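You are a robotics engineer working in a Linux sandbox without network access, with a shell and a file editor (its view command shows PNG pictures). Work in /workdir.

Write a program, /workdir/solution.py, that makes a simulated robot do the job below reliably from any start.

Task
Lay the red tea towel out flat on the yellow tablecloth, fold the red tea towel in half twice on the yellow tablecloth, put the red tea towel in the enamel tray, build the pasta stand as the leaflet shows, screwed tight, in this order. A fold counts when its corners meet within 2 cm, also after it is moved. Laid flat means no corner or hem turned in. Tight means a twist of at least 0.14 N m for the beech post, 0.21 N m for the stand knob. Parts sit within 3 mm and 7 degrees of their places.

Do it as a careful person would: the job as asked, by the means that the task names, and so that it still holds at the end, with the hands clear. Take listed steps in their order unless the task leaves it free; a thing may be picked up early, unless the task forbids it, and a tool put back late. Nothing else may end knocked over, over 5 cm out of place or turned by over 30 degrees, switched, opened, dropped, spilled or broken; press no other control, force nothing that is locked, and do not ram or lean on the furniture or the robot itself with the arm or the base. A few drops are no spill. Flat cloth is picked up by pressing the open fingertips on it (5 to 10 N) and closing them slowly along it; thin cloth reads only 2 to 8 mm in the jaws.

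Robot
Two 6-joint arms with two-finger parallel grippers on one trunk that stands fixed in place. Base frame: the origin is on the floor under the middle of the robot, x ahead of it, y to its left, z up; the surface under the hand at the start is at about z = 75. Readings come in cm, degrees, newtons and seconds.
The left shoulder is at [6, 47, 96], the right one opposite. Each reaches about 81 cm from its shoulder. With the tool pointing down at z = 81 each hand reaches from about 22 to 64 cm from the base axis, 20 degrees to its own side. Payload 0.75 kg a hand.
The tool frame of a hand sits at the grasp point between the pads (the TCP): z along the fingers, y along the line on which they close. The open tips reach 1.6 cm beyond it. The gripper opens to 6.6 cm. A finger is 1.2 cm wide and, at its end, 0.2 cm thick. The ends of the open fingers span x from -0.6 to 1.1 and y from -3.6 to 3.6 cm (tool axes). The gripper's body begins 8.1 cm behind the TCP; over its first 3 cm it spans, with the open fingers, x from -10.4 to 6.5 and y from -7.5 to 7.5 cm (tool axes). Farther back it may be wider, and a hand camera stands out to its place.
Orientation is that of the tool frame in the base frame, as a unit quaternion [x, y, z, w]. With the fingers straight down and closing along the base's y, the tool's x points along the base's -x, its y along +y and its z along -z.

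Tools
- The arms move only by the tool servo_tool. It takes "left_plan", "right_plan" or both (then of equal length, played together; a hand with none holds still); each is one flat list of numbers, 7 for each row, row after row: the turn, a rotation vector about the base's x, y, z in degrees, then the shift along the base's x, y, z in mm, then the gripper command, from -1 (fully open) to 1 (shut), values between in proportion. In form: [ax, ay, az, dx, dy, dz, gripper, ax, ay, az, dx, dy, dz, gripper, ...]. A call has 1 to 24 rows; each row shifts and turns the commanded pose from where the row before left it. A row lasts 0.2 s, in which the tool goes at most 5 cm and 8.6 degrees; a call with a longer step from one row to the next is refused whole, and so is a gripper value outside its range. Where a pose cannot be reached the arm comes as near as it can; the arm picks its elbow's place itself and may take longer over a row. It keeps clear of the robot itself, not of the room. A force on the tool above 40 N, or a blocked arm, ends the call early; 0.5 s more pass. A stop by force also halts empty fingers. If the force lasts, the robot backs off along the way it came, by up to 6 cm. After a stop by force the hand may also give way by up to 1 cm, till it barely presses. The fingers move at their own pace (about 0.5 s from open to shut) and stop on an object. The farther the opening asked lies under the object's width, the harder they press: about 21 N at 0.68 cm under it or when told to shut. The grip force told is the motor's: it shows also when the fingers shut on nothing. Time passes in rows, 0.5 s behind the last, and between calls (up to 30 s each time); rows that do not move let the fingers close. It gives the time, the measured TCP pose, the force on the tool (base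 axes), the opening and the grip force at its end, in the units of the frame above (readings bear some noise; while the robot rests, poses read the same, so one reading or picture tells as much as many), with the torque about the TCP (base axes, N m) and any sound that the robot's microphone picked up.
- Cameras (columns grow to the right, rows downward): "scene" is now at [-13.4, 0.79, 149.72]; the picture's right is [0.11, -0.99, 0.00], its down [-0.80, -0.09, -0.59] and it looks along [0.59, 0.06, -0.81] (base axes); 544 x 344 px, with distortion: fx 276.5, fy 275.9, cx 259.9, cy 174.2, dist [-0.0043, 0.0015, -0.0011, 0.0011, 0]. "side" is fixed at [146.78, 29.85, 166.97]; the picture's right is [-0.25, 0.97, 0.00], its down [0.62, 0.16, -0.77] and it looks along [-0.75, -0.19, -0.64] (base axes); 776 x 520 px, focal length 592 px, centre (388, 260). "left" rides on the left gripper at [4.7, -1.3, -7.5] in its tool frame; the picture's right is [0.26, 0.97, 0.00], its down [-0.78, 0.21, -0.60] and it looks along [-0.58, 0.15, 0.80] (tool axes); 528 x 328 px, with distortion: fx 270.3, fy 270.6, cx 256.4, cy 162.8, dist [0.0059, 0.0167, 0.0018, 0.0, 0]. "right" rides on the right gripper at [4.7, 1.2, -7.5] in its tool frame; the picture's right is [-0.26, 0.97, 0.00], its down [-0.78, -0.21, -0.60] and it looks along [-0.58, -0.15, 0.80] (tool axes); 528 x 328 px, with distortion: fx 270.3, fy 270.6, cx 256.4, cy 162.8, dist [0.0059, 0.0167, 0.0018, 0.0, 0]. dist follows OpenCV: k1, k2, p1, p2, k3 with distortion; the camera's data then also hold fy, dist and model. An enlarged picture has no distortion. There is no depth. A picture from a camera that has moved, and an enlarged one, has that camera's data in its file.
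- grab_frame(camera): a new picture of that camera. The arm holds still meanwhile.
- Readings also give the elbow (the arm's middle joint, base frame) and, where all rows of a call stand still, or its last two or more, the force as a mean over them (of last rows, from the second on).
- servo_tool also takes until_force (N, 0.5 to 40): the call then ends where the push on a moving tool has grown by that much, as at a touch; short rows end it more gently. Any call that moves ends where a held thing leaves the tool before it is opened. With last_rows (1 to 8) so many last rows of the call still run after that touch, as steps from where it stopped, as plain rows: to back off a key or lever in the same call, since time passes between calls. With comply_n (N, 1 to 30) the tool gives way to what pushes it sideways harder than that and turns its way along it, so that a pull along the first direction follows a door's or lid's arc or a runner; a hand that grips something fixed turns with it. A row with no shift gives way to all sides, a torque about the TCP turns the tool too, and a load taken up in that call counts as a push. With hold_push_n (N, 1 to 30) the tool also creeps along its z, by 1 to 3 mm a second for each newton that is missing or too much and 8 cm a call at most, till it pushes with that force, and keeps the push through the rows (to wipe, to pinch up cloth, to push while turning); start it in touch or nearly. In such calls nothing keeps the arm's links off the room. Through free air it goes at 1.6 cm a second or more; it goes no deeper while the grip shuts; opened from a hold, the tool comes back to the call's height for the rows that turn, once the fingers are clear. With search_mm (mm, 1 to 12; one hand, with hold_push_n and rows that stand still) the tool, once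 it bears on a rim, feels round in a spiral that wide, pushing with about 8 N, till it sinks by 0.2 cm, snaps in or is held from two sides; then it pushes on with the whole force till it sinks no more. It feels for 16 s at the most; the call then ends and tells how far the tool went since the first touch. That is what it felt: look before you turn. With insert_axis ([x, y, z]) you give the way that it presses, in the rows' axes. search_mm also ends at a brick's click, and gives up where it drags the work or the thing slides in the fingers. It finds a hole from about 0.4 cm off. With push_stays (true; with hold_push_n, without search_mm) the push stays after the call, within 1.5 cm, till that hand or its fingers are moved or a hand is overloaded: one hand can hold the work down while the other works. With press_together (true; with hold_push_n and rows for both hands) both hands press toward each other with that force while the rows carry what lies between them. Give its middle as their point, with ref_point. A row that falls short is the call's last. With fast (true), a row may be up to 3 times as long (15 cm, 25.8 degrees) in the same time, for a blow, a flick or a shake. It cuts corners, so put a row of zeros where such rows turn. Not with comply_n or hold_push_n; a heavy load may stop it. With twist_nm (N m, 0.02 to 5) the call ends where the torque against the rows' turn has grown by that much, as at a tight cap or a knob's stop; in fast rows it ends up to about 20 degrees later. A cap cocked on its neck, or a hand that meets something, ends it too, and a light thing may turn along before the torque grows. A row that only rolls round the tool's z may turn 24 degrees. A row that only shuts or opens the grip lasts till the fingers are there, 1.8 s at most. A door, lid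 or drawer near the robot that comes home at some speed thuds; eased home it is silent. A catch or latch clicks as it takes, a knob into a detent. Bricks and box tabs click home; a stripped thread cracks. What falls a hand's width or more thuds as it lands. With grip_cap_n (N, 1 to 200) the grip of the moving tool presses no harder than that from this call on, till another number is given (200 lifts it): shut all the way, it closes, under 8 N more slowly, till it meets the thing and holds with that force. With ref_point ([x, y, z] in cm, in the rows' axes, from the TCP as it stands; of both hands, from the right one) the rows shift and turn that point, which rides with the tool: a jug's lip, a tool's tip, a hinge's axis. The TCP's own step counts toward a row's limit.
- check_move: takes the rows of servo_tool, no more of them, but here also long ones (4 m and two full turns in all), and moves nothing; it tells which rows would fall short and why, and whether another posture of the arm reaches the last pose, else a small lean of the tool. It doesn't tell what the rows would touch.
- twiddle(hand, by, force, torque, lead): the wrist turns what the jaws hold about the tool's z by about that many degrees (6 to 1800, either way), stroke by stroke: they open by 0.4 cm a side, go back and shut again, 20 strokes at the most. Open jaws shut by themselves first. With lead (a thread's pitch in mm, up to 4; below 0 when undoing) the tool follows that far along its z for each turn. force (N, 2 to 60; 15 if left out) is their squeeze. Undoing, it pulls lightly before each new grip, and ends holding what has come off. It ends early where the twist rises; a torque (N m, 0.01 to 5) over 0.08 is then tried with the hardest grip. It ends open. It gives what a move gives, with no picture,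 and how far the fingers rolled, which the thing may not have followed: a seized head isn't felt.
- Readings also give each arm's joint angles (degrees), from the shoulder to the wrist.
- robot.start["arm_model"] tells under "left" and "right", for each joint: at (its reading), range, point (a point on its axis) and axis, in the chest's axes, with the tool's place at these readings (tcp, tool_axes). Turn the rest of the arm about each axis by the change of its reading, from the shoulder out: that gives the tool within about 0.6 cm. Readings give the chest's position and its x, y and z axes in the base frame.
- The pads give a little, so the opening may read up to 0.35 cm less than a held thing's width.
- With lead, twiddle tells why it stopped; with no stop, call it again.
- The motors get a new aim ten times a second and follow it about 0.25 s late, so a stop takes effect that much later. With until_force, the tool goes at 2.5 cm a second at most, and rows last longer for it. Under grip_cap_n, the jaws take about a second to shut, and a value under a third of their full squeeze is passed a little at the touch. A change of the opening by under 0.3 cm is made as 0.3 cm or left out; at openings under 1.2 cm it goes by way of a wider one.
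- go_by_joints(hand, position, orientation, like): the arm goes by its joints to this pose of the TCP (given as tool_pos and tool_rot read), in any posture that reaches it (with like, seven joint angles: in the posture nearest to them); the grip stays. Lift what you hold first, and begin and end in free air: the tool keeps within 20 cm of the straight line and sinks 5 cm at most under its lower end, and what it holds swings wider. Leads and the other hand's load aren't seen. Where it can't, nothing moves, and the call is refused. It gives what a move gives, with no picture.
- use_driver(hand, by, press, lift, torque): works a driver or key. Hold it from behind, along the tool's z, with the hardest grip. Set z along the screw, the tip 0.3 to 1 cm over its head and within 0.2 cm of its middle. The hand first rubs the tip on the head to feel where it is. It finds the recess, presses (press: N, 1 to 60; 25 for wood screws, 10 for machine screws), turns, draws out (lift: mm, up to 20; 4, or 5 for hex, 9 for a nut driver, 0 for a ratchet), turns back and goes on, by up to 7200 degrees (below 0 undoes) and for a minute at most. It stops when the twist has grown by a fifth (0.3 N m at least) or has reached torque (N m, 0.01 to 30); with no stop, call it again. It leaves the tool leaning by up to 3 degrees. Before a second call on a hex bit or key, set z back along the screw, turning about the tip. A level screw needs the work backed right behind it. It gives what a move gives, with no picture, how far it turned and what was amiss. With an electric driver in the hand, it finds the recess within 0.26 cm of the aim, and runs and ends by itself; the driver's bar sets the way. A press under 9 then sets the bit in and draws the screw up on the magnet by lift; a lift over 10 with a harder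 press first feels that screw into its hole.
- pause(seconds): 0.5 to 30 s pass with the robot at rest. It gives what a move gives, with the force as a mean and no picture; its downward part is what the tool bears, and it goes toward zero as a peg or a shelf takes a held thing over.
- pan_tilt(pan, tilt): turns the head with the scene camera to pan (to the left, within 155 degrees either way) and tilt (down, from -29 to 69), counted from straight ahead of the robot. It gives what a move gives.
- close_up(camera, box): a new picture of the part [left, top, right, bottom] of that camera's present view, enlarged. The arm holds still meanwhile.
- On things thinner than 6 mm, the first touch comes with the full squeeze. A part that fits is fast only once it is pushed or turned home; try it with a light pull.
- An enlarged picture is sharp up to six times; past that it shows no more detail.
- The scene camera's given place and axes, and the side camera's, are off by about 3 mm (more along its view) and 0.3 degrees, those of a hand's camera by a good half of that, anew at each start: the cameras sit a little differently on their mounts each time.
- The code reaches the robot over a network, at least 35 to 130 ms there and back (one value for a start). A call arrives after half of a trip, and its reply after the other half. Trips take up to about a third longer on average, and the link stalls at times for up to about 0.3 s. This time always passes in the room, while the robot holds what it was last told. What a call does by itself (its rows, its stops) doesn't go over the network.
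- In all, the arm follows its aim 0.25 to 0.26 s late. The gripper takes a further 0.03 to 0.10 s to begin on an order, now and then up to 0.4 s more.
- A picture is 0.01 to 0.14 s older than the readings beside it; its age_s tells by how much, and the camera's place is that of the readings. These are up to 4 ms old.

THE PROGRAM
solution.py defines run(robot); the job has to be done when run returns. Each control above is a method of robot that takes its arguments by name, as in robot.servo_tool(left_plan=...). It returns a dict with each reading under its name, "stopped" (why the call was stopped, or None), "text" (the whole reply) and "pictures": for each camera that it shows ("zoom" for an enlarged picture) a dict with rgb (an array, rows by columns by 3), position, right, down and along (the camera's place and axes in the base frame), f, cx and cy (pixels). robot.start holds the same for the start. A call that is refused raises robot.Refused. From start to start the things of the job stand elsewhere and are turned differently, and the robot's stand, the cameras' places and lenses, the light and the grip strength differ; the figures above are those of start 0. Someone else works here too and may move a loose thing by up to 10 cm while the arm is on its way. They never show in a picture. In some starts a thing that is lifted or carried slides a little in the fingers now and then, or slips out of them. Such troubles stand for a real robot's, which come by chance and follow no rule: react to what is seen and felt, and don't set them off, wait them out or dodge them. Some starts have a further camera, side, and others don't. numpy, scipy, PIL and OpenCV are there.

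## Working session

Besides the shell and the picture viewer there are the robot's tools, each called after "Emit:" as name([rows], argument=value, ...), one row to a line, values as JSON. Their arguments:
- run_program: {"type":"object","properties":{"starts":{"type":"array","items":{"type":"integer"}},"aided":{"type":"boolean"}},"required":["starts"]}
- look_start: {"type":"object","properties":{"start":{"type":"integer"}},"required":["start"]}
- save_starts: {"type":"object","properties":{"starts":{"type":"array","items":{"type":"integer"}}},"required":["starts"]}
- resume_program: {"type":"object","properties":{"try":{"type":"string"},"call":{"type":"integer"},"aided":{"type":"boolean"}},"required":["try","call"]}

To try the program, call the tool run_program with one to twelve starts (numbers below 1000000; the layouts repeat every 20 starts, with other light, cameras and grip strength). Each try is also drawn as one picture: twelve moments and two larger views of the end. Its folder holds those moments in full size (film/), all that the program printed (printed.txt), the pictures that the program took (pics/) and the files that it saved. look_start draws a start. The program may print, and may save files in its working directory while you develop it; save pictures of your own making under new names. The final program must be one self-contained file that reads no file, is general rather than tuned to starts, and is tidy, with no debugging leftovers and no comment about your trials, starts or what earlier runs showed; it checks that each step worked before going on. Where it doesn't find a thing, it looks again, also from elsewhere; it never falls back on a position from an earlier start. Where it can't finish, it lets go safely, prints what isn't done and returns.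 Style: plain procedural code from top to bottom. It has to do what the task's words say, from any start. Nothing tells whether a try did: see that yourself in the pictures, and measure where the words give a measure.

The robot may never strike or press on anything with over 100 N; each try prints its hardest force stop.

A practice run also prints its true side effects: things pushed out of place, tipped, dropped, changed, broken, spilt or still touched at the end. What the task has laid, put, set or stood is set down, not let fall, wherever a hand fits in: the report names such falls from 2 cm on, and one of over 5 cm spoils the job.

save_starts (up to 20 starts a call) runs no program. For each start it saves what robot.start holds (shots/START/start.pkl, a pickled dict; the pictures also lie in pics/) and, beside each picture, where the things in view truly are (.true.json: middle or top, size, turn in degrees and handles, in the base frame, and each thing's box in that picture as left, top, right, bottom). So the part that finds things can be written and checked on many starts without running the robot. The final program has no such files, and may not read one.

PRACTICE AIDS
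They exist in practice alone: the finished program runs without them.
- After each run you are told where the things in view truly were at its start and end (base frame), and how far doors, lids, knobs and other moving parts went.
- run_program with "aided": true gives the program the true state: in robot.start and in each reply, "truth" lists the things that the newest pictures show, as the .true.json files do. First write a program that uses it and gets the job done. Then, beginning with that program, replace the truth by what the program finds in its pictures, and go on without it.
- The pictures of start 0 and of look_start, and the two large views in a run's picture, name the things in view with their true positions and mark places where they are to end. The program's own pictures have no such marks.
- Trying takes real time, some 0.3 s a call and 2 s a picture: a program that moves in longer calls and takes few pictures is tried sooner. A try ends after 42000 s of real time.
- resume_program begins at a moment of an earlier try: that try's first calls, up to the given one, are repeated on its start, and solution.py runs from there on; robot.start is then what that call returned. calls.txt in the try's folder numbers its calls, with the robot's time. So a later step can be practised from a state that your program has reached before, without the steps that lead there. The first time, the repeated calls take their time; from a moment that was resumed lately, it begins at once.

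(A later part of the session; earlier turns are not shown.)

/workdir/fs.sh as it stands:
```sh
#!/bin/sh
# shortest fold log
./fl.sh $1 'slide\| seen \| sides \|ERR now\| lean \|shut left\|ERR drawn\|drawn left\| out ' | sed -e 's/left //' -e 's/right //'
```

```bash
cd /workdir && cat src/x.py src/dev.py src/main.py src/e55.py src/e54.py src/e51.py src/e48.py; cat build.py mk.sh fc.sh fq.sh
```

```text
OFF = vec(0.4, 0.25, 0)
def tc():
    t = truth('tea towel'); c = np.array(t['own_corners'])[[1, 2, 3, 0]] + OFF
    return c
def tw(name, seen=None, side=False):
    if side: sv(name)
    try:
        t = truth('tea towel'); c = tc()
        log(name, *[' '.join(f'{v:.1f}' for v in p) + ' |' for p in c], 'open', t['lies_open'], 'top', t['top_z'], '' if seen is None else 'seen ' + ' '.join('-' if p is None else '(%.1f %.1f)' % tuple((p[0] if isinstance(p, tuple) else p)[:2]) for p in seen))
    except Exception as e: log(name, 'no truth', seen)
def errs(name, pairs=((0, 1), (3, 2), (0, 3), (1, 2), (0, 2), (1, 3))):
    t = tc(); log('   ERR', name, *[f"{a}{b}:{np.linalg.norm(t[a] - t[b]):.1f}({(t[a] - t[b])[0]:.1f},{(t[a] - t[b])[1]:.1f})" for a, b in pairs])
def sv(name):
    if not S.get('noside'):
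        try: dump(f"pic_{S['calls']+1:04d}_{name}_s", call('close_up', camera='side', box=[330, 130, 690, 371])['pictures']['zoom']['rgb'])
        except Exception as e: log(e)
def hs(name=''):
    log('   ', name, *[f"{h} {tips(h).round(1)} t{np.degrees(pose(h)[1][2, 1]):.2f} o{S['opening'][h]} F{S['force'][h].round(1)}" for h in S.get('hs', HANDS)])
def fresh(robot):
    old = pickle.loads(zlib.decompress(base64.b64decode(STATE)))
    setup(robot); mount_cameras(robot.start)
    for k in ('errors', 'mount', 'parts'): S[k] = old[k]
    follow(lines({'left': [(shoulder('left') + vec(27, 12, 3), tool(20))], 'right': [(shoulder('right') + vec(22, 33, 3), tool(50))]}, 4.5)); point_head(8, 50)
def again(robot, calls):
    # resume at any call: calibration from the stored state, readings from robot.start
    resume(robot); note(robot.start); S['calls'] = calls
    for h in HANDS:
        S['slack'][h] = np.zeros(6); S['grip'][h] = 0 if S['opening'][h] < 1.5 else S['opening'][h]
def tp(name):
    if name == 'rod':
        h = truth('hub'); rods = [o for o in S['truth'] if 'rod' in o['name'] and o['centre'][2] > 80]
        return h and log('   rods', *[f"{bearing(vec(*o['centre']) - h['centre']):.0f}:{ROD + FACE - apart(o['centre'], h['centre']):.2f}/{o['tilt']}" for o in rods])
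    for o in S['truth']:
        if name in o['name']: log('   true', o['name'], np.array(o['centre']) + OFF, {k: v for k, v in o.items() if k not in ('name', 'centre', 'size', 'box')})
def sz(name, p, r=15):
    try:
        c = prepared(call('grab_frame', camera='side')['pictures']['side']) if 'side' not in S['lens'] else S['lens']['side']
        S['lens']['side'] = c; u = project(c, p); w = max(r * c['f'] / norm(p - c['eye']), 44)
        dump(f"pic_{S['calls']+1:04d}_{name}_s", call('close_up', camera='side', box=[int(u[0] - 1.49 * w), int(u[1] - w), int(u[0] + 1.49 * w), int(u[1] + w)])['pictures']['zoom']['rgb'])
    except Exception as e: log(e)
def text(r): log('   |', ' '.join(l for l in r['text'].split('\n') if not any(k in l for k in ('_tool_', 'elbow', 'joint', 'chest', 'head pan', 'time_s', 'right_')))[:600])
def top_check(pattern, lengths, over):
    c = see_towel()['corners']; total = lengths - 2 * (c[1:3, 0] - S['edge'] + 0.5)
    sides, top = overhang([b[::-1] for b in pattern], total - 0.7 - over)
    log('TOP', top, 'bottom', over, 'total', total, 'sides', sides[:, 1])
def errs(name):
    t = tc(); d = {(a, b): t[a] - t[b] for a, b in ((0, 1), (3, 2), (0, 3), (1, 2), (0, 2), (1, 3))}
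    d = {k: v for k, v in d.items() if norm(v) < 12}; w = max([norm(v) for v in d.values()] + [0]); name += " W%.1f" % w; d = {k: v for k, v in d.items() if len(d) < 6 or k[0] == 0}
    if d: log('   ERR', name, *[f"{a}{b}:{norm(v):.1f}({v[0]:.1f},{v[1]:.1f})" for (a, b), v in d.items()])
def close2(drifts, push, gentle):
    for _ in range(3):
        openings = np.linspace(max(S["opening"][hand] for hand in drifts), 1.9, 9)
        if bear({hand: sum((row((ORIGIN, LEVEL), ((a - b) * drift, LEVEL), b) for a, b in zip(openings, openings[1:])), []) for hand, drift in drifts.items()}, push):
            break
    follow(lines({hand: [(pose(hand)[0] + 0.3 * UP, pose(hand)[1])] for hand in drifts}), rest=0)
    S["grip"].update(dict.fromkeys(drifts, 0))
    call("servo_tool", **{hand + "_plan": still([0]) for hand in drifts})
    hs('shut')
def errs(name):
    t = tc(); d = {(a, b): t[a] - t[b] for a, b in ((0, 1), (3, 2), (0, 3), (1, 2), (0, 2), (1, 3))}
    d = {k: v for k, v in d.items() if norm(v) < 12}; w = max([norm(v) for v in d.values()] + [0]); name += " W%.1f" % w; d = {k: v for k, v in d.items() if len(d) < 6 or k[0] == 0}
    if d: log('   ERR', name, *[f"{a}{b}:{norm(v):.1f}({v[0]:.1f},{v[1]:.1f},{v[2]:.1f})" for (a, b), v in d.items()])
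def film(*names):
    global tw
    tw0 = tw
    def tw(name, *a):
        tw0(name, *a)
        if name in names: look('scene', box_corners((18, 42), (11, 47), (TABLE - 3, TABLE + 3)))


import pickle, base64, zlib, traceback, time
np.set_printoptions(precision=2, suppress=True, linewidth=200)
T0 = time.time()
def log(*a):
    with open('log.txt', 'a') as f:
        print(f"[{S.get('reply', {}).get('time_s', 0):.0f}#{S.get('calls', 0)} {time.time()-T0:.0f}]", *[round(x, 2) if isinstance(x, float) else x for x in a], file=f)
def lean_copy(x):
    if isinstance(x, dict):
        return {k: lean_copy(v) for k, v in x.items() if k not in ('robot', 'pictures', 'truth') and not isinstance(k, tuple) and not (k == 'rgb' and 'eye' in x)}
    if isinstance(x, list): return [lean_copy(v) for v in x]
    return x
def checkpoint(name):
    pickle.dump(lean_copy(S), open(f'cp_{name}.pkl', 'wb')); log('checkpoint', name)
def dump(name, x):
    pickle.dump(x, open(name + '.pkl', 'wb'))
LIMIT = 900
def call(name, **args):
    if time.time() - T0 > LIMIT: checkpoint('limit'); raise RuntimeError('time limit')
    r = track(note(getattr(S["robot"], name)(**args)), args)
    S['calls'] = S.get('calls', 0) + 1
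    if 'truth' in r: S['truth'] = r['truth']
    if r.get('stopped'): log('  stopped:', name, str(r['stopped'])[:150])
    return r
def truth(name=None):
    t = S['truth']; t = t['things'] if isinstance(t, dict) else t
    return t if name is None else next((o for o in t if name in o['name']), None)
def resume(robot):
    if not STATE: return False
    S.clear(); S.update(pickle.loads(zlib.decompress(base64.b64decode(STATE)))); S['robot'] = robot
    S.setdefault('held', {}); S.setdefault('built', []); S.setdefault('filled', []); S.setdefault('strays', set()); S.setdefault('aim', {h: forward(h, S['q'][h] + S['slack'][h])[1] for h in HANDS})
    return True
def keep(name, pic):
    dump(f"pic_{S['calls']:04d}_{name}", {k: v for k, v in pic.items() if not isinstance(k, tuple)})
    return pic
_look = look
def look(camera, *a, **k):
    return keep(camera, _look(camera, *a, **k))
_follow = follow
def follow(ways, *a, **k):
    before = {h: (S['q'][h].copy(), S['slack'][h].copy()) for h in ways}
    r = _follow(ways, *a, **k)
    with open('moves.pkl', 'ab') as f:
        pickle.dump((S['calls'], before, {h: np.array(w) for h, w in ways.items()}, {h: (S['q'][h], S['slack'][h], S['force'][h], r[h + '_moment']) for h in ways}, k), f)
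    return r
def text2(r):
    for l in r['text'].split('\n'):
        if any(k in l.lower() for k in ('sound', 'click', 'crack', 'thud', 'heard')): log('   |', l[:200])
def begin(robot, hands=HANDS):
    if resume(robot): return
    setup(robot); mount_cameras(robot.start); survey()
    log({k: v[0] for k, v in S['parts'].items()})
    for hand in hands:
        r = calibrate(hand, VIEWS[hand]); log(hand, len(r) // 6, S['errors'][hand], float(np.sqrt((r ** 2).mean())))
        park(hand)
    checkpoint('cal')


# ---------------------------------------------------------------- the job

def get_ready():
    """Finds the stand's parts, and learns from looking at them where each arm truly is."""
    mount_cameras(S["robot"].start)
    survey()
    for hand in HANDS:
        calibrate(hand, VIEWS[hand])
        log(hand, S['errors'][hand])
        park(hand)
    checkpoint('cal')


def give_up():
    """Sets down what the hands hold, and takes them clear."""
    for hand in HANDS:
        try:
            if S["grip"][hand] < S["opening"][hand] - 0.08 and tips(hand)[2] > TABLE + 2:
                shift(hand, (TABLE + 2 - tips(hand)[2]) * UP, until_force=12)
            let_go(hand, width=OPEN)
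            park(hand, height=min(pose(hand)[0][2] + 6, TABLE + 40))
        except (Failed, S["robot"].Refused) as problem:
            print(f"The {hand} hand stays where it is: {problem}.")


def run(robot):
    setup(robot)
    undone = ["laying the towel flat, folding it twice and putting it in the tray", "building the pasta stand"]
    try:
        get_ready()
        for step in (tidy_towel, build_stand):
            step()
            undone.pop(0)
        print("The folded towel is in the tray and the pasta stand is built.")
    except (Failed, robot.Refused) as problem:
        log('FAILED', problem); checkpoint('failed')
        give_up()
        print(f"Stopped, because {problem}. Not done: {'; '.join(undone)}.")
def run(robot):
    resume(robot); S['hs'] = ['left']
    try: line_up_tray(); draw_into_tray()
    except Failed as e: log('FAILED', e)
LIMIT = 1200
def run(robot):
    resume(robot); S["board"] += np.random.uniform(-0.05, 0.05)
    try:
        turn_round(); c = see_towel()['corners']; errs('TURNED'); checkpoint('turned')
        fold_again(); c = see_towel()['corners']; errs('F2'); log('SIDES', sides_of(c)); checkpoint('fold2')
        line_up_tray(); draw_into_tray()
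    except Failed as e: log('FAILED', e)
def put(bite=5.6, share=0.4):
    c = see_towel()["corners"]; middle, yaw = see_tray(); ahead = heading(yaw)
    errs('start')
    out = np.cross(unit(c[3] - c[2]), UP); log(bearing(out), c[:, :2].ravel())
    gather({"left": (c[3] + share * (c[2] - c[3]), -out)}, 4, bite=bite)
    hs('pinched'); errs('gathered'); tw('gathered'); sz('g', tips('left'), 9); look('left')
    start, y0 = at_height(tips("left"), TABLE), yaw_of('left')
    y1 = y0 + wrap(bearing(ahead) - bearing(out))
    up = [(start - back * out, height, y0) for back, height in ((0, 2), (1.5, 7), (5, 13), (8, 21))] + [(middle - 9 * ahead, 21, y1)]
    down = [(middle + by * ahead, height, y1) for by, height in ((-9, 17), (-6, 14.5), (-1, 11), (3.5, 6.5), (6, 2.2))]
    for path in (up[:2], up[2:], down[:3], down[3:]):
        need(carry({"left": [fingertips("left", *at) for at in path]}, 1.5, rest=2), "the towel slipped from the hand")
        hs('carried'); errs('carried'); tw('carried'); sz('c', tips('left') - min(7, tips('left')[2] - TABLE) * UP, 13)
    see_table()
    let_go("left", width=3.5)
    move("left", pose("left")[0] + 1.5 * ahead + UP, rest=0)
    rise(["left"], TABLE + 10, rest=0)
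    middle, yaw = see_tray()
    tw('in'); errs('in'); checkpoint('in'); sz('in', middle, 13)
def run(robot):
    resume(robot); S['hs'] = ['left']
    try: put()
    except Failed as e: log('FAILED', e)
def jog(pin, inward, wide, by):
    yaw = bearing(inward) + (90 if angle(inward, heading(bearing(pin - shoulder('left')) - 60)) < 130 else -90)
    goal = fingertips('left', pin + (wide / 2 + 0.15) * inward, 0.7, yaw, 0)
    hover({'left': (goal[0] + 0.6 * UP, goal[1])}, wide)
    press({'left': 3 * np.sign(goal[1][:, 1] @ inward)}, 7); hs('pressed'); errs('pressed'); tw('pressed')
    openings = np.linspace(wide, wide - by, 4)
    bear({'left': sum((row((ORIGIN, LEVEL), (-(a - b) / 2 * inward, LEVEL), b) for a, b in zip(openings, openings[1:])), [])}, 7)
    S['grip']['left'] = openings[-1]
    hs('jogged'); errs('jogged'); tw('jogged'); look('scene', box_corners((18, 42), (11, 40), (TABLE, TABLE + 3)))
    rise(['left'], TABLE + 5, rest=0)
def run(robot):
    resume(robot)
    try:
        c = see_towel()['corners']; u, v = unit(c[2] - c[3]), unit(c[0] - c[3])
        jog(c[3] + 0.9 * u + 1.8 * v, u, 4.2, 1.8)
        t = see_towel(); errs('J'); log(sides_of(t['corners'])); checkpoint('fold2')
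        lift_into_tray()
    except Failed as e: log('FAILED', e)
import sys,zlib,base64,pickle
# build.py exp [checkpoint.pkl]
parts=['core','vision','parts','cloth','towel','stand','main']
import os
s=''.join(open(f'src/{p}.py').read() for p in parts if os.path.exists(f'src/{p}.py'))
if len(sys.argv)>1:
    st=''
    if len(sys.argv)>2:
        raw=open(sys.argv[2],'rb').read();st=base64.b64encode(zlib.compress(raw)).decode();print('call',pickle.loads(raw)['calls'])
    s+=open('src/dev.py').read()+f'STATE={st!r}\n'+open(f'src/{sys.argv[1]}.py').read()
open('solution.py','w').write(s);compile(s,'solution.py','exec')
#!/bin/sh
# mk.sh EXP [cp]: x.py + exp
cat src/x.py src/$1.py > src/_e.py && python3 build.py _e ${2:-runs/011_start0/cp_cal.pkl}
#!/bin/sh
for r in "$@"; do ./fs.sh $r | grep 'runs\|pressed \[\|pinched \[\|gathered\|ERR DROPPED\|ERR IN\| pat \|FAILED\|stopped\|Error' ; done
#!/bin/sh
# very short fold log
for r in "$@"; do ./fl.sh $r | grep 'runs\|SWING\| near \|ERR [A-Z]\|ERR released\|SIDES\|pinched left\|FAILED\|AGAIN\|stopped\|Error' | sed -e 's/pinched left \[[^]]*\]/pinched/' -e 's/right \[[^]]*\]//' ; tail -1 runs/$r*/log.txt | cut -d']' -f1; done
```

```bash
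cd /workdir; ./fc.sh 132 133 134 135 136 137 138 | cut -c1-220; grep -h 'ERR\|gathered\|pinched' runs/128*/log.txt | cut -c1-200 | head -50
```

```text
runs/132_start3
#234 pressed [39.9 26.2 74.9] o6.36 [39. 13.4 75.3] o6.33
#236 pinched [36.8 26.6 75. ] o0.36 [36.8 14. 75.4] o0.3
#275 pressed [26.9 29.5 75.1] o6.6 [ 26.5 -11.8 93.5] o0.0
#276 pinched [26.8 26.1 75.3] o0.99 [ 26.5 -11.8 93.5] o0.0
#278 pinched [26.7 26. 75.2] o0.48 [ 26.5 -11.8 93.5] o0.0
#278 gathered 26.7 26.4| 26.3 26.6 76.4|25.4 28.1 75.9|24.4 25.4 79.1| 
#285 ERR IN W2.7 01:1.5(-0.9,-0.4,-1.1) 03:2.7(0.2,-0.2,-2.7) 02:1.6(1.1,-0.7,-1.0)
runs/133_start3
#235 pressed [38.3 26.8 74.9] o6.33 [38.5 14. 75.3] o6.33
#237 pinched [35.5 26.9 75. ] o0.36 [35.8 14.5 75.4] o0.51
#279 pressed [27.5 30.1 75. ] o6.54 [ 26.7 -11.8 93.5] o0.0
#280 pinched [27.2 26.9 75.2] o0.51 [ 26.7 -11.8 93.5] o0.0
#282 pinched [27. 26.6 75.2] o0.42 [ 26.7 -11.8 93.5] o0.0
#282 gathered 26.9 29.4 75.5|25.4 27.9| 24.7 27.9 77.3|24.5 26.4 80.7| 
#289 ERR IN W3.3 01:2.2(1.1,1.9,0.0) 03:1.8(0.1,-0.9,-1.5) 02:1.2(1.2,0.3,0.0)
runs/134_start3
#280 pressed [27.4 30.2 75. ] o6.6
#281 pinched [27.5 26.8 75.4] o0.84
#283 pinched [27.2 26.4 75.2] o0.72
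#283 gathered 26.2 27.8 77.4|26.0 27.9 77.9|26.0 27.4 79.6|25.1 26.2 80.7| 
#289 ERR DROPPED W2.7 01:1.5(1.4,-0.6,-0.1) 03:2.6(0.7,-2.3,-1.0) 02:2.7(1.7,-2.0,-0.6)
#299 ERR IN W3.2 01:1.7(1.5,-0.7,0.0) 03:3.2(0.5,-3.1,-0.5) 02:3.0(2.0,-2.2,0.0)
runs/135_start3
#279 pressed [27.4 29.4 75. ] o6.57
#280 pinched [27. 26.2 75.2] o0.57
#282 pinched [27. 25.8 75.2] o0.63
#282 gathered 25.9 27.4 77.1|25.8 26.4 78.3|24.0 26.4 77.5|24.0 27.2 80.1| 
#288 ERR DROPPED W2.8 01:2.8(-1.7,-0.3,-2.2) 03:2.6(0.4,-0.5,-2.5) 02:1.5(0.3,0.2,-1.5)
#297 ERR IN W4.9 01:2.0(-1.6,-1.0,0.8) 03:4.0(-0.7,-3.7,1.4) 02:1.0(0.5,0.8,-0.2)
runs/136_start3
#280 pressed [27.2 29.4 75.1] o6.6
#281 pinched [27. 26.1 75.2] o0.57
#283 pinched [26.9 25.8 75.2] o0.72
#283 gathered 26.1 26.9 76.7|26.3 26.8 76.8|24.2 27.6 77.5|24.7 27.4 78.9| 
#289 ERR DROPPED W2.5 01:0.8(0.7,-0.3,-0.1) 03:2.0(0.2,-2.0,0.0) 02:2.5(1.4,-2.0,0.7)
#299 ERR IN W2.7 01:1.0(0.9,-0.4,0.0) 03:2.4(0.4,-2.4,0.0) 02:2.7(1.4,-2.3,0.0)
runs/137_start3
#281 pressed [28.8 30. 75. ] o6.6
#282 pinched [28.5 26.7 75.1] o0.54
#283 pinched [28.4 26.5 75.2] o0.39
#283 gathered 26.3 31.9| 26.0 27.2 77.0|26.0 28.9 78.3|26.7 26.9 80.2| 
#289 ERR DROPPED W2.4 32:2.1(1.2,-0.2,1.7) 12:1.6(0.2,-1.6,0.0) 13:2.4(-1.0,-1.4,-1.7)
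#292 pat [30.6 56.9 76.3] o0.0
#292 pat 32.2 37.6 76.8|32.2 58.2 75.5|32.0 59.9 75.5|33.2 59.6 77.2| 
#295 ERR IN W2.4 32:2.1(1.2,-0.2,1.7) 12:1.6(0.2,-1.6,0.0) 13:2.4(-1.0,-1.4,-1.7)
runs/138_start3
#279 pressed [28.3 30.3 75. ] o6.57
#280 pinched [28. 27.1 75.2] o0.66
#282 pinched [27.9 26.7 75.2] o0.69
#282 gathered 25.7 28.2 76.4|25.8 27.9 76.5|25.9 30.1 76.4|25.1 25.6 78.6| 
#288 ERR DROPPED W2.8 32:1.7(0.6,-0.1,1.6) 12:2.6(1.3,-2.3,0.0) 13:2.8(0.7,-2.2,-1.6)
#291 pat [30.6 56.8 76.4] o0.0
#291 pat 24.8 46.5 78.9|31.6 56.0 75.5|30.3 58.2 75.5|31.1 58.4 76.6| 
#294 ERR IN W2.8 32:1.7(0.6,-0.1,1.6) 12:2.6(1.3,-2.3,0.0) 13:2.8(0.7,-2.2,-1.6)
[479#280 1]    ERR START 5.6 0.40 01:0.6(0.1,0.4,-0.5) 32:1.3(0.8,0.6,0.8) 03:1.6(-0.7,0.7,-1.3) 12:0.9(0.0,0.9,0.0) 02:1.4(0.1,1.3,-0.5) 13:1.2(-0.8,0.3,-0.8)
[488#285 26]     pinched left [28.9 26.7 75.1] t-2.78 o1.08 F[-3.4  7.4 10.9]
[492#287 51]     pinched left [28.9 26.3 75.1] t-3.06 o1.02 F[-1.7  1.2  8.2]
[492#287 51] gathered 26.3 30.1 75.4 | 25.5 29.2 77.1 | 24.8 28.1 77.7 | 24.1 26.2 78.5 | open 0.24 top 78.9 
[502#296 80]    ERR START 5.6 0.30 01:0.7(0.7,0.0,-0.1) 32:0.8(0.4,0.1,0.7) 03:1.3(0.4,0.8,-1.0) 12:0.9(0.1,0.9,-0.2) 02:1.2(0.8,0.9,-0.3) 13:1.2(-0.3,0.8,-0.9)
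[511#301 99]     pinched left [27.2 27.7 75.2] t-3.04 o1.02 F[-2.1  5.9  8.7]
[524#303 148]     pinched left [27.2 27.4 75.1] t-3.13 o0.45 F[-2.2  1.3  8.8]
[524#303 148] gathered 25.3 29.1 75.6 | 25.0 28.8 77.0 | 24.4 27.1 79.9 | 24.6 26.1 80.4 | open 0.23 top 80.7 
[534#312 179]    ERR START 5.0 0.30 01:0.4(0.1,0.3,-0.3) 32:0.9(0.8,0.4,0.2) 03:1.2(-0.1,0.8,-0.9) 12:1.2(0.6,0.9,-0.4) 02:1.6(0.7,1.2,-0.7) 13:0.8(-0.2,0.5,-0.6)
[542#317 204]     pinched left [27.3 30.  75.2] t-2.66 o0.99 F[-1.1  3.8  9.5]
[550#319 247]     pinched left [27.3 29.8 75.1] t-2.75 o0.69 F[-1.1  2.2  8.5]
[550#319 247] gathered 24.2 32.5 75.1 | 24.7 31.8 76.5 | 24.3 31.4 77.6 | 23.4 29.4 78.4 | open 0.25 top 79.0 
[560#328 272]    ERR START 5.0 0.40 01:1.9(-1.4,-0.1,-1.3) 32:1.0(0.4,-0.1,0.9) 03:3.0(-1.3,0.8,-2.6) 12:1.0(0.5,0.8,-0.4) 02:2.0(-0.9,0.7,-1.7) 13:1.6(0.1,0.9,-1.3)
[571#335 303]     pinched left [27.5 30.7 75.2] t-2.50 o0.51 F[-2.5  5.   7.3]
[579#337 349]     pinched left [27.5 30.4 75.1] t-2.67 o0.69 F[-2.   0.8  7.6]
[579#337 349] gathered 22.9 33.5 75.1 | 24.3 32.6 76.0 | 23.9 32.2 76.9 | 22.4 28.4 77.8 | open 0.24 top 79.0 
[589#346 384]    ERR START 5.6 0.40 01:2.7(-1.1,-0.1,-2.5) 32:2.3(-0.1,-2.0,1.1) 03:4.4(-0.7,2.6,-3.5) 12:0.8(0.3,0.7,0.1) 02:2.6(-0.8,0.6,-2.4) 13:2.9(0.4,2.7,-1.0)
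[598#352 406]     pinched left [28.2 30.3 75.7] t-3.74 o0.45 F[ 0.2  2.5 11.4]
[598#352 406]     pinched left [28.2 30.3 75.7] t-3.74 o0.45 F[ 0.2  2.5 11.4]
[598#352 406] gathered 24.9 33.2 75.2 | 25.8 31.9 77.4 | 23.5 28.4 79.7 | 24.0 26.2 79.0 | open 0.23 top 81.1 
[609#361 434]    ERR START 4.4 0.30 01:2.7(-0.3,-0.4,-2.7) 32:0.9(0.3,0.9,0.0) 03:3.2(-0.2,-0.4,-3.2) 12:1.1(0.4,0.9,-0.5) 02:3.2(0.1,0.5,-3.2) 13:0.5(0.1,0.0,-0.5)
[619#367 462]     pinched left [26.1 32.6 75.1] t-2.35 o1.29 F[-2.3  3.4  9.5]
[623#369 481]     pinched left [26.3 32.4 75.1] t-2.71 o0.96 F[-2.   1.5  8. ]
[623#369 481] gathered 21.5 34.5 74.7 | 22.5 33.0 77.7 | 22.6 29.9 78.8 | 23.2 30.4 79.7 | open 0.26 top 79.8 
[634#378 510]    ERR END 01:2.2(0.2,-0.5,-2.1) 32:1.6(1.1,0.8,0.9) 03:4.3(-0.2,0.0,-4.3) 12:2.0(0.7,1.3,-1.3) 02:3.6(0.9,0.8,-3.4) 13:2.3(-0.4,0.5,-2.2)
```

```bash
cd /workdir && for r in 071 072 102 103 104; do echo == $r; grep -h 'seen\|pinched\|carried\| in \|ERR' runs/$r*/log.txt | tail -9 | cut -c1-170; done
```

```text
== 071
[278#159 355] seen 25.5 31.1 75.6 | 25.7 30.6 75.4 | 23.9 30.4 75.5 | 24.2 31.8 75.1 | open 0.27 top 77.3 seen (25.4 13.8) (39.2 13.4) (38.8 31.6) (24.2 31.0)
[278#159 356]    ERR before 01:0.5(-0.2,0.4) 32:1.4(0.3,1.3) 03:1.6(1.3,-0.7) 12:1.8(1.8,0.2) 02:1.7(1.6,0.6) 13:1.9(1.5,-1.1)
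[299#169 473]    ERR carry 01:0.5(-0.3,-0.4) 32:1.5(0.0,1.5) 03:2.7(2.3,-1.3) 12:2.7(2.6,0.6) 02:2.3(2.3,0.2) 13:2.8(2.6,-0.9)
[302#172 496]    ERR carry 01:0.6(0.0,-0.6) 32:1.6(-1.1,1.1) 03:2.9(2.8,0.4) 12:2.7(1.7,2.1) 02:2.3(1.7,1.5) 13:3.0(2.8,1.0)
[306#175 516]    ERR carry 01:0.6(0.2,-0.6) 32:1.5(-1.4,0.5) 03:2.7(2.2,1.6) 12:2.8(0.6,2.7) 02:2.2(0.8,2.1) 13:3.0(2.0,2.2)
[309#178 543]    ERR carry 01:0.4(0.1,-0.4) 32:1.6(-1.5,0.3) 03:2.9(1.9,2.2) 12:2.9(0.3,2.9) 02:2.5(0.4,2.5) 13:3.2(1.8,2.6)
[311#181 556]    ERR carry 01:0.3(0.2,-0.2) 32:1.6(-1.5,0.3) 03:3.0(1.7,2.4) 12:2.9(0.0,2.9) 02:2.7(0.2,2.7) 13:3.0(1.5,2.6)
[317#187 585]    ERR end 01:0.3(0.1,-0.3) 32:1.6(-1.5,0.3) 03:2.8(1.6,2.3) 12:2.9(0.0,2.9) 02:2.6(0.1,2.6) 13:3.0(1.5,2.6)
== 072
[193#115 366] seen 25.7 33.4 75.1 | 25.1 33.0 75.1 | 52.7 34.4 75.1 | 53.6 34.9 75.5 | open 0.53 top 76.2 seen (25.8 15.6) (53.2 16.2) (53.6 34.8) (25.6 33.0)
[218#122 449]     pinched left [30.1 31.1 75.1] t-1.05 o0.29 F[-4.8  0.1  8.7] right [31.6 17.6 75.6] t-1.66 o0.58 F[-0.   2.5  7.6]
[254#142 574] seen 20.4 30.9 67.8 | 20.7 30.4 67.5 | 21.4 30.9 67.2 | 21.6 32.5 68.1 | open 0.17 top 77.3 seen (22.0 13.0) (28.6 13.4) (28.4 31.8) (22.0 31.0)
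[268#149 598] seen 24.7 29.9 75.8 | 23.9 29.4 75.7 | 23.7 30.1 75.5 | 24.1 31.8 75.1 | open 0.28 top 77.5 seen (24.8 13.4) (38.0 12.6) (38.2 30.6) (24.2 31.2)
[268#149 598]    ERR fold2 01:0.9(0.8,0.5) 32:1.7(0.4,1.6) 03:2.0(0.6,-1.8) 12:0.8(0.2,-0.7) 02:1.1(1.0,-0.2) 13:2.4(-0.2,-2.3)
[280#157 610] seen 24.7 29.9 75.8 | 23.9 29.4 75.7 | 23.7 30.1 75.5 | 24.1 31.8 75.1 | open 0.28 top 77.5 seen (24.8 13.4) (38.0 12.6) (38.2 30.6) (24.2 31.2)
[313#171 717] in 38.0 52.4 76.2 | 37.9 51.6 76.0 | 37.3 51.4 75.9 | 35.9 51.6 75.5 | open 0.28 top 78.4 
[313#171 717]    ERR in 01:0.7(0.1,0.7) 32:1.5(-1.4,0.3) 03:2.3(2.1,0.7) 12:0.7(0.6,0.3) 02:1.3(0.7,1.0) 13:2.1(2.0,0.0)
[325#179 744]    ERR end 01:0.6(-0.1,0.6) 32:1.5(-1.4,-0.2) 03:2.3(1.8,1.3) 12:0.7(0.5,0.5) 02:1.2(0.4,1.1) 13:2.1(1.9,0.7)
== 102
[384#217 315]    ERR drawn 01:1.1(-0.3,0.7) 32:2.6(-0.1,1.7)
[396#223 341] seen 24.4 33.0 75.1 | 24.7 32.5 75.7 | 25.1 32.0 75.9 | 26.8 33.2 77.1 | open 0.28 top 78.0 seen (21.3 14.3) (35.5 12.6) (37.9 31.1) (23.8 33.6)
[396#223 341]    ERR released 01:0.9(-0.3,0.6) 32:2.4(1.7,1.2) 03:3.1(-2.4,-0.2) 12:0.6(-0.4,0.4) 02:1.5(-0.7,1.0) 13:2.6(-2.1,-0.8)
[415#233 382] seen 27.7 32.2 75.1 | 27.8 31.6 75.6 | 28.9 31.6 75.9 | 30.0 33.1 76.6 | open 0.27 top 77.4 seen (25.5 13.2) (39.7 13.0) (41.5 30.4) (27.0 31.4)
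[415#233 382]    ERR F2 01:0.8(-0.1,0.6) 32:2.0(1.1,1.5) 03:2.9(-2.3,-0.9) 12:1.1(-1.1,0.0) 02:1.6(-1.2,0.6) 13:2.8(-2.2,-1.5)
[415#234 382] seen 27.7 32.2 75.1 | 27.8 31.6 75.6 | 28.9 31.6 75.9 | 30.0 33.1 76.6 | open 0.27 top 77.4 seen (25.4 13.2) (39.7 13.0) (41.5 30.3) (27.0 31.4)
[415#234 382]    ERR now 01:0.8(-0.1,0.6) 32:2.0(1.1,1.5) 03:2.9(-2.3,-0.9) 12:1.1(-1.1,0.0) 02:1.6(-1.2,0.6) 13:2.8(-2.2,-1.5)
[445#250 463] in 37.1 50.5 75.5 | 36.7 51.5 75.9 | 36.8 52.5 76.1 | 35.1 54.0 77.2 | open 0.26 top 79.4 
[445#250 463]    ERR in 01:1.1(0.4,-1.0) 32:2.5(-1.7,1.5) 03:4.4(2.0,-3.5) 12:1.0(-0.1,-1.0) 02:2.1(0.3,-2.0) 13:3.2(1.6,-2.5)
== 103
[415#233 372]    ERR released 01:0.4(-0.2,0.3) 03:2.1(-1.0,0.0) 13:1.9(-0.8,-0.3)
[434#243 412] seen 26.1 31.6 75.1 | 26.3 31.2 75.3 | 38.8 20.4 75.4 | 28.1 32.4 76.3 | open 0.27 top 77.5 seen (24.1 13.0) (38.7 13.1) (39.8 30.8) (25.4 30.6)
[434#243 412]    ERR F2 01:0.4(-0.2,0.3) 03:2.5(-2.0,-0.8) 13:2.3(-1.8,-1.1)
[434#244 413] seen 26.1 31.6 75.1 | 26.3 31.2 75.3 | 38.8 20.4 75.4 | 28.1 32.4 76.3 | open 0.27 top 77.5 seen (24.1 13.3) (38.7 13.1) (39.8 30.6) (25.4 30.6)
[434#244 413]    ERR now 01:0.4(-0.2,0.3) 03:2.5(-2.0,-0.8) 13:2.3(-1.8,-1.1)
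[447#251 442]     pinched left [33.6 22.3 75.4] t-2.19 o1.14 F[ 7.9 -2.4  9.7] right [ 26.1 -11.9  93.1] t-0.10 o3.15 F[ 2.9  5.  -0.2]
[447#251 442]    ERR gathered 01:0.4(-0.1,0.3) 03:1.3(-1.2,-0.2) 13:1.2(-1.1,-0.5)
[463#259 494] in 36.7 50.1 75.5 | 36.9 52.0 76.0 | 46.8 63.8 76.8 | 36.0 53.5 76.1 | open 0.27 top 78.6 
[463#259 494]    ERR in 01:2.0(-0.2,-1.9) 03:3.4(0.7,-3.3) 13:1.7(0.9,-1.4)
== 104
[294#166 123] seen 22.1 15.1 75.1 | 27.9 15.2 75.4 | 29.3 42.5 75.7 | 23.2 43.0 75.1 | open 0.5 top 77.1 seen (21.7 14.8) (40.2 13.2) (40.9 41.3) (22.5 43.9)
```

```bash
cd /workdir && ls runs/072_start0 | head -30; for r in 072 102 125; do f=$(ls runs/$r*/*.py 2>/dev/null | head -1); echo == $r $f; [ -n "$f" ] && awk '/^def (draw_into|drag_into|gather|close_along|put)/{p=1} /^$/{if(p&&++n>0){p=0;n=0;print ""}} p' $f; done
```

```text
calls.txt
cp_before.pkl
cp_end.pkl
cp_in.pkl
cp_let.pkl
film
film.png
log.txt
moves.pkl
pic_0115_scene.pkl
pic_0125_scene.pkl
pic_0131_scene.pkl
pic_0133_scene.pkl
pic_0137_scene.pkl
pic_0141_let_s.pkl
pic_0142_scene.pkl
pic_0149_scene.pkl
pic_0150_fold2_s.pkl
pic_0157_scene.pkl
pic_0171_scene.pkl
pic_0172_in_s.pkl
pic_0179_scene.pkl
pics
printed.txt
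solution.py
== 072 runs/072_start0/solution.py
def close_along(drifts, push, gentle):
    """Shuts the pressed fingers slowly, those of the gentle hands with less force; each hand goes along by its drift for each cm that they shut."""
    for _ in range(3):
        start = max(S["opening"][hand] for hand in drifts)
        openings = [start, *np.arange(start - 0.55, 1.2, -0.55), 0]
        plans = {hand: [row((ORIGIN, LEVEL), ((a - max(b, 0.6)) * drift, LEVEL), max(b, 1.25 * (hand in gentle))) for a, b in zip(openings, openings[1:])]
                 for hand, drift in drifts.items()}
        if bear({hand: sum(rows, []) + [0.0] * 6 + rows[-1][6:] for hand, rows in plans.items()}, push):
            break
    if gentle:
        bear({hand: still([0] * 3) for hand in gentle}, 1.5, grip_cap_n=SQUEEZE)
    for _ in range(2 * (not gentle)):
        jammed = [hand for hand in drifts if S["opening"][hand] > 0.45]
        if jammed:
            bear({hand: still([2.2, 0, 0]) for hand in jammed}, 5)
    S["grip"].update(dict.fromkeys(drifts, 0))
    return min(S["opening"][hand] for hand in drifts) > 0.08

def gather(edges, layers=1, gentle=(), bite=5.4):
    """Takes the cloth by its edge, {hand: (point, the way inward)}: one finger pins it that far in, and the other sweeps the edge up to that."""
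    goals, slopes, gap = {}, {}, min(OPEN - bite, 0.9)
    for hand, (point, inward) in edges.items():
        goals[hand] = fingertips(hand, point + (bite - gap) / 2 * inward, 0.7, bearing(inward) + 90)
        slopes[hand] = (0.8 * layers - 0.3) * np.sign(goals[hand][1][:, 1] @ inward)
    hover(goals, bite + gap)
    press(slopes, 7)
    return close_along({hand: inward / 2 for hand, (_, inward) in edges.items()}, 7, gentle)

def draw_into(tray, corners):
    """Takes the folded towel by the middle of its crease and draws it round in a bow and over the tray's rim."""
    (middle, yaw), out = tray, np.cross(unit(corners[2] - corners[1]), UP)
    need(gather({"left": (corners[1:3].mean(0), -out)}, 4, bite=5.7), "the hand did not get hold of the towel")
    start, ahead, side = at_height(tips("left"), TABLE), heading(yaw + 90), heading(yaw)
    bend = max((middle - start) @ side, 6)
    bow = np.array([start, start + bend * out, start + bend * (out + ahead)])
    path = [(start + 1.5 * out, 2, out)]
    path += [(vec((1 - t) ** 2, 2 * t * (1 - t), t ** 2) @ bow, 6, (1 - t) * out + t * ahead) for t in (0.25, 0.5, 0.75, 1)]
    path += [(middle + by * ahead, height, ahead) for by, height in ((-15, 7), (-9, 7.5), (0, 6.5), (2.5, 3.5), (3.5, 2))]
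    need(carry({"left": [fingertips("left", point, height, bearing(way) - 90) for point, height, way in path]}, 1.5), "the towel slipped from the hand")
    let_go("left", width=3.5)
    move("left", pose("left")[0] + 2.5 * ahead + UP, rest=0)
    rise(["left"], TABLE + 10, rest=0)
    aside("left")

def put_on(name):
    """The left hand lowers its part onto the stand's axis, while the right hand's camera watches from the side."""
    entry, rest = ENTRY[name], SEAT[name] + THREAD * (name in ("post", "knob"))
    loose = (0.3, 0.3, 0.3, *dict(post=(1, 1, 0), hub=(0.3, 1, 4)).get(name, ORIGIN))
    way, upright = outward("right", foot()), turn_onto(S["held"]["left"][2][:, 2], -UP)

== 102 runs/102_start3/solution.py
def close_along(drifts, push, gentle):
    """Shuts the pressed fingers slowly, those of the gentle hands with less force; each hand goes along by its drift for each cm that they shut."""
    for _ in range(3):
        start = max(S["opening"][hand] for hand in drifts)
        openings = [start, *np.arange(start - 0.55, 1.2, -0.55), 0]
        plans = {hand: [row((ORIGIN, LEVEL), ((a - max(b, 0.6)) * drift, LEVEL), max(b, 1.25 * (hand in gentle))) for a, b in zip(openings, openings[1:])]
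                 for hand, drift in drifts.items()}
        if bear({hand: sum(rows, []) + [0.0] * 6 + rows[-1][6:] for hand, rows in plans.items()}, push):
            break
    if gentle:
        bear({hand: still([0] * 3) for hand in gentle}, 1.5, grip_cap_n=SQUEEZE)
    S["grip"].update(dict.fromkeys(drifts, 0))

def gather(edges, layers=1, gentle=(), bite=5.4):
    """Takes the cloth by its edge, {hand: (point, the way inward)}: one finger pins it that far in, and the other sweeps the edge up to that."""
    goals, slopes, gap = {}, {}, min(OPEN - bite, 1.3)
    for hand, (point, inward) in edges.items():
        yaw = bearing(inward) + (90 if angle(inward, heading(bearing(point - shoulder(max(edges))) - 60)) < 130 else -90)
        goals[hand] = fingertips(hand, point + (bite - gap) / 2 * inward, 0.7, yaw)
        slopes[hand] = max(0.8 * layers - 0.3, 0) * np.sign(goals[hand][1][:, 1] @ inward)
    hover(goals, bite + gap)
    press(slopes, 7)
    close_along({hand: inward / 2 for hand, (_, inward) in edges.items()}, 7, gentle)
    need(min(S["opening"][hand] for hand in edges) > 0.15, "a hand did not get hold of the towel")

def draw_into_tray():
    """Takes the folded towel by the middle of its crease and draws it round in a bow and over the tray's rim."""
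    corners = measures(see_towel(), TOWEL[1] / 2, TOWEL[0] / 2)["corners"]
    (middle, yaw), out = see_tray(), np.cross(unit(corners[2] - corners[1]), UP)
    gather({"left": (corners[1:3].mean(0), -out)}, 4, bite=5.7)
    start, ahead, side = at_height(tips("left"), TABLE), heading(yaw + 90), heading(yaw)
    bend = max((middle - start) @ side, 6)
    bow = np.array([start, start + bend * out, start + bend * (out + ahead)])
    path = [(start + 1.5 * out, 2, out)]
    path += [(vec((1 - t) ** 2, 2 * t * (1 - t), t ** 2) @ bow, 6, (1 - t) * out + t * ahead) for t in (0.25, 0.5, 0.75, 1)]
    path += [(middle + by * ahead, height, ahead) for by, height in ((-15, 7), (-9, 7.5), (0, 6.5), (2.5, 3.5), (3.5, 2))]
    need(carry({"left": [fingertips("left", point, height, bearing(way) - 90) for point, height, way in path]}, 1.5), "the towel slipped from the hand")
    let_go("left", width=3.5)
    move("left", pose("left")[0] + 2.5 * ahead + UP, rest=0)
    rise(["left"], TABLE + 10, rest=0)
    middle, yaw = see_tray()
    outline = places(largest(table_map(see_table(), TABLE + 1)["towel"]))
    tw('in'); errs('in'); sz('in', middle, 13); log(abs((outline - middle) @ rot(yaw * UP)).max(0))
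    need(len(outline) and (abs((outline - middle) @ rot(yaw * UP))[:, :2] < vec(*TRAY) / 2 + 1).all(), "the towel is not in the tray")

def put_on(name):
    """The left hand lowers its part onto the stand's axis, while the right hand's camera watches from the side."""
    entry, rest = ENTRY[name], SEAT[name] + THREAD * (name in ("post", "knob"))
    loose = (0.3, 0.3, 0.3, *dict(post=(1, 1, 0), hub=(0.3, 1, 4)).get(name, ORIGIN))
    way, upright = outward("right", foot()), turn_onto(S["held"]["left"][2][:, 2], -UP)

== 125 runs/125_start3/solution.py
def close_along(drifts, push, gentle, lead):
    """Shuts the pressed fingers slowly, those of the gentle hands with less force; each hand goes along by its drift for each cm that they shut."""
    for _ in range(3):
        start = max(S["opening"][hand] for hand in drifts)
        openings = [start, *np.arange(start - 0.55, 1.2, -0.55), 0]
        plans = {hand: [row((ORIGIN, LEVEL), ((a - max(b, 0.6) + 2 * lead * (a == start)) * drift, LEVEL), max(b, 1.25 * (hand in gentle)))
                        for a, b in zip(openings, openings[1:])] for hand, drift in drifts.items()}
        if bear({hand: sum(rows, []) + [0.0] * 6 + rows[-1][6:] for hand, rows in plans.items()}, push):
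            break
    if gentle:
        bear({hand: still([0] * 3) for hand in gentle}, 1.5, grip_cap_n=SQUEEZE)
    S["grip"].update(dict.fromkeys(drifts, 0))

def gather(edges, layers=1, gentle=(), bite=5.4):
    """Takes the cloth by its edge, {hand: (point, the way inward)}: one finger pins it that far in, and the other sweeps the edge up to that."""
    goals, slopes, gap = {}, {}, min(OPEN - bite, 1.3)
    for hand, (point, inward) in edges.items():
        goals[hand] = fingertips(hand, point + (bite - gap) / 2 * inward, 0.7, closing_along(inward, point, max(edges)))
        slopes[hand] = max(0.8 * layers - 0.3, 0) * np.sign(goals[hand][1][:, 1] @ inward)
    hover(goals, bite + gap)
    press(slopes, 7)
    hs("pressed")
    close_along({hand: inward / 2 for hand, (_, inward) in edges.items()}, 7, gentle, 0.8 * (layers > 1))
    need(min(S["opening"][hand] for hand in edges) > 0.15, "a hand did not get hold of the towel")

def put_on(name):
    """The left hand lowers its part onto the stand's axis, while the right hand's camera watches from the side."""
    entry, rest = ENTRY[name], SEAT[name] + THREAD * (name in ("post", "knob"))
    loose = (0.3, 0.3, 0.3, *dict(post=(1, 1, 0), hub=(0.3, 1, 4)).get(name, ORIGIN))
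    way, upright = outward("right", foot()), turn_onto(S["held"]["left"][2][:, 2], -UP)

def put(bite=6.1):
    c = see_towel()["corners"]; middle, yaw = see_tray(); ahead, side = heading(yaw + 90), heading(yaw)
    slide(c, middle + 9.5 * side - 13 * ahead, wrap(yaw + 180 - bearing(c[2] - c[1])))
    c = see_towel()["corners"]; errs('turned'); checkpoint('near')
    out = np.cross(unit(c[3] - c[2]), UP); log(bearing(out))
    gather({"left": (c[2:].mean(0) - 1.1 * out, -out)}, 4, bite=bite)
    hs('pinched'); errs('gathered')
    start, y0 = at_height(tips("left"), TABLE), yaw_of('left')
    y1 = y0 + wrap(bearing(ahead) - bearing(out)); end = middle + 3.5 * ahead
    for path in (((0, 1.5), (0.1, 4), (0.3, 5), (0.6, 5)), ((0.85, 4.5), (1, 2.2))):
        need(carry({"left": [fingertips("left", start + t * (end - start), h, y0 + t * (y1 - y0)) for t, h in path]}, 1.2, rest=1), "the towel slipped from the hand")
        hs('carried'); errs('carried'); tw('carried')
    see_table()
    let_go("left", width=3.5)
    rise(["left"], TABLE + 10, rest=0)
    middle, yaw = see_tray()
    tw('in'); errs('in'); checkpoint('in'); sz('in', middle, 13)
    S['towel'] = rectangle(middle, yaw, (5, 5))
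    for k in range(2):
        t = tc() + vec(-0.7, -0.5, 0); corner = vec(t[:, 0].min(), t[:, 1].min(), TABLE + 0.4)
        even_up(corner, ahead, side); tw('j')
    see_tray(); sz('in', middle, 13)
def run(robot):
    resume(robot)
    try: put()
    except Failed as e: log('FAILED', e)
```

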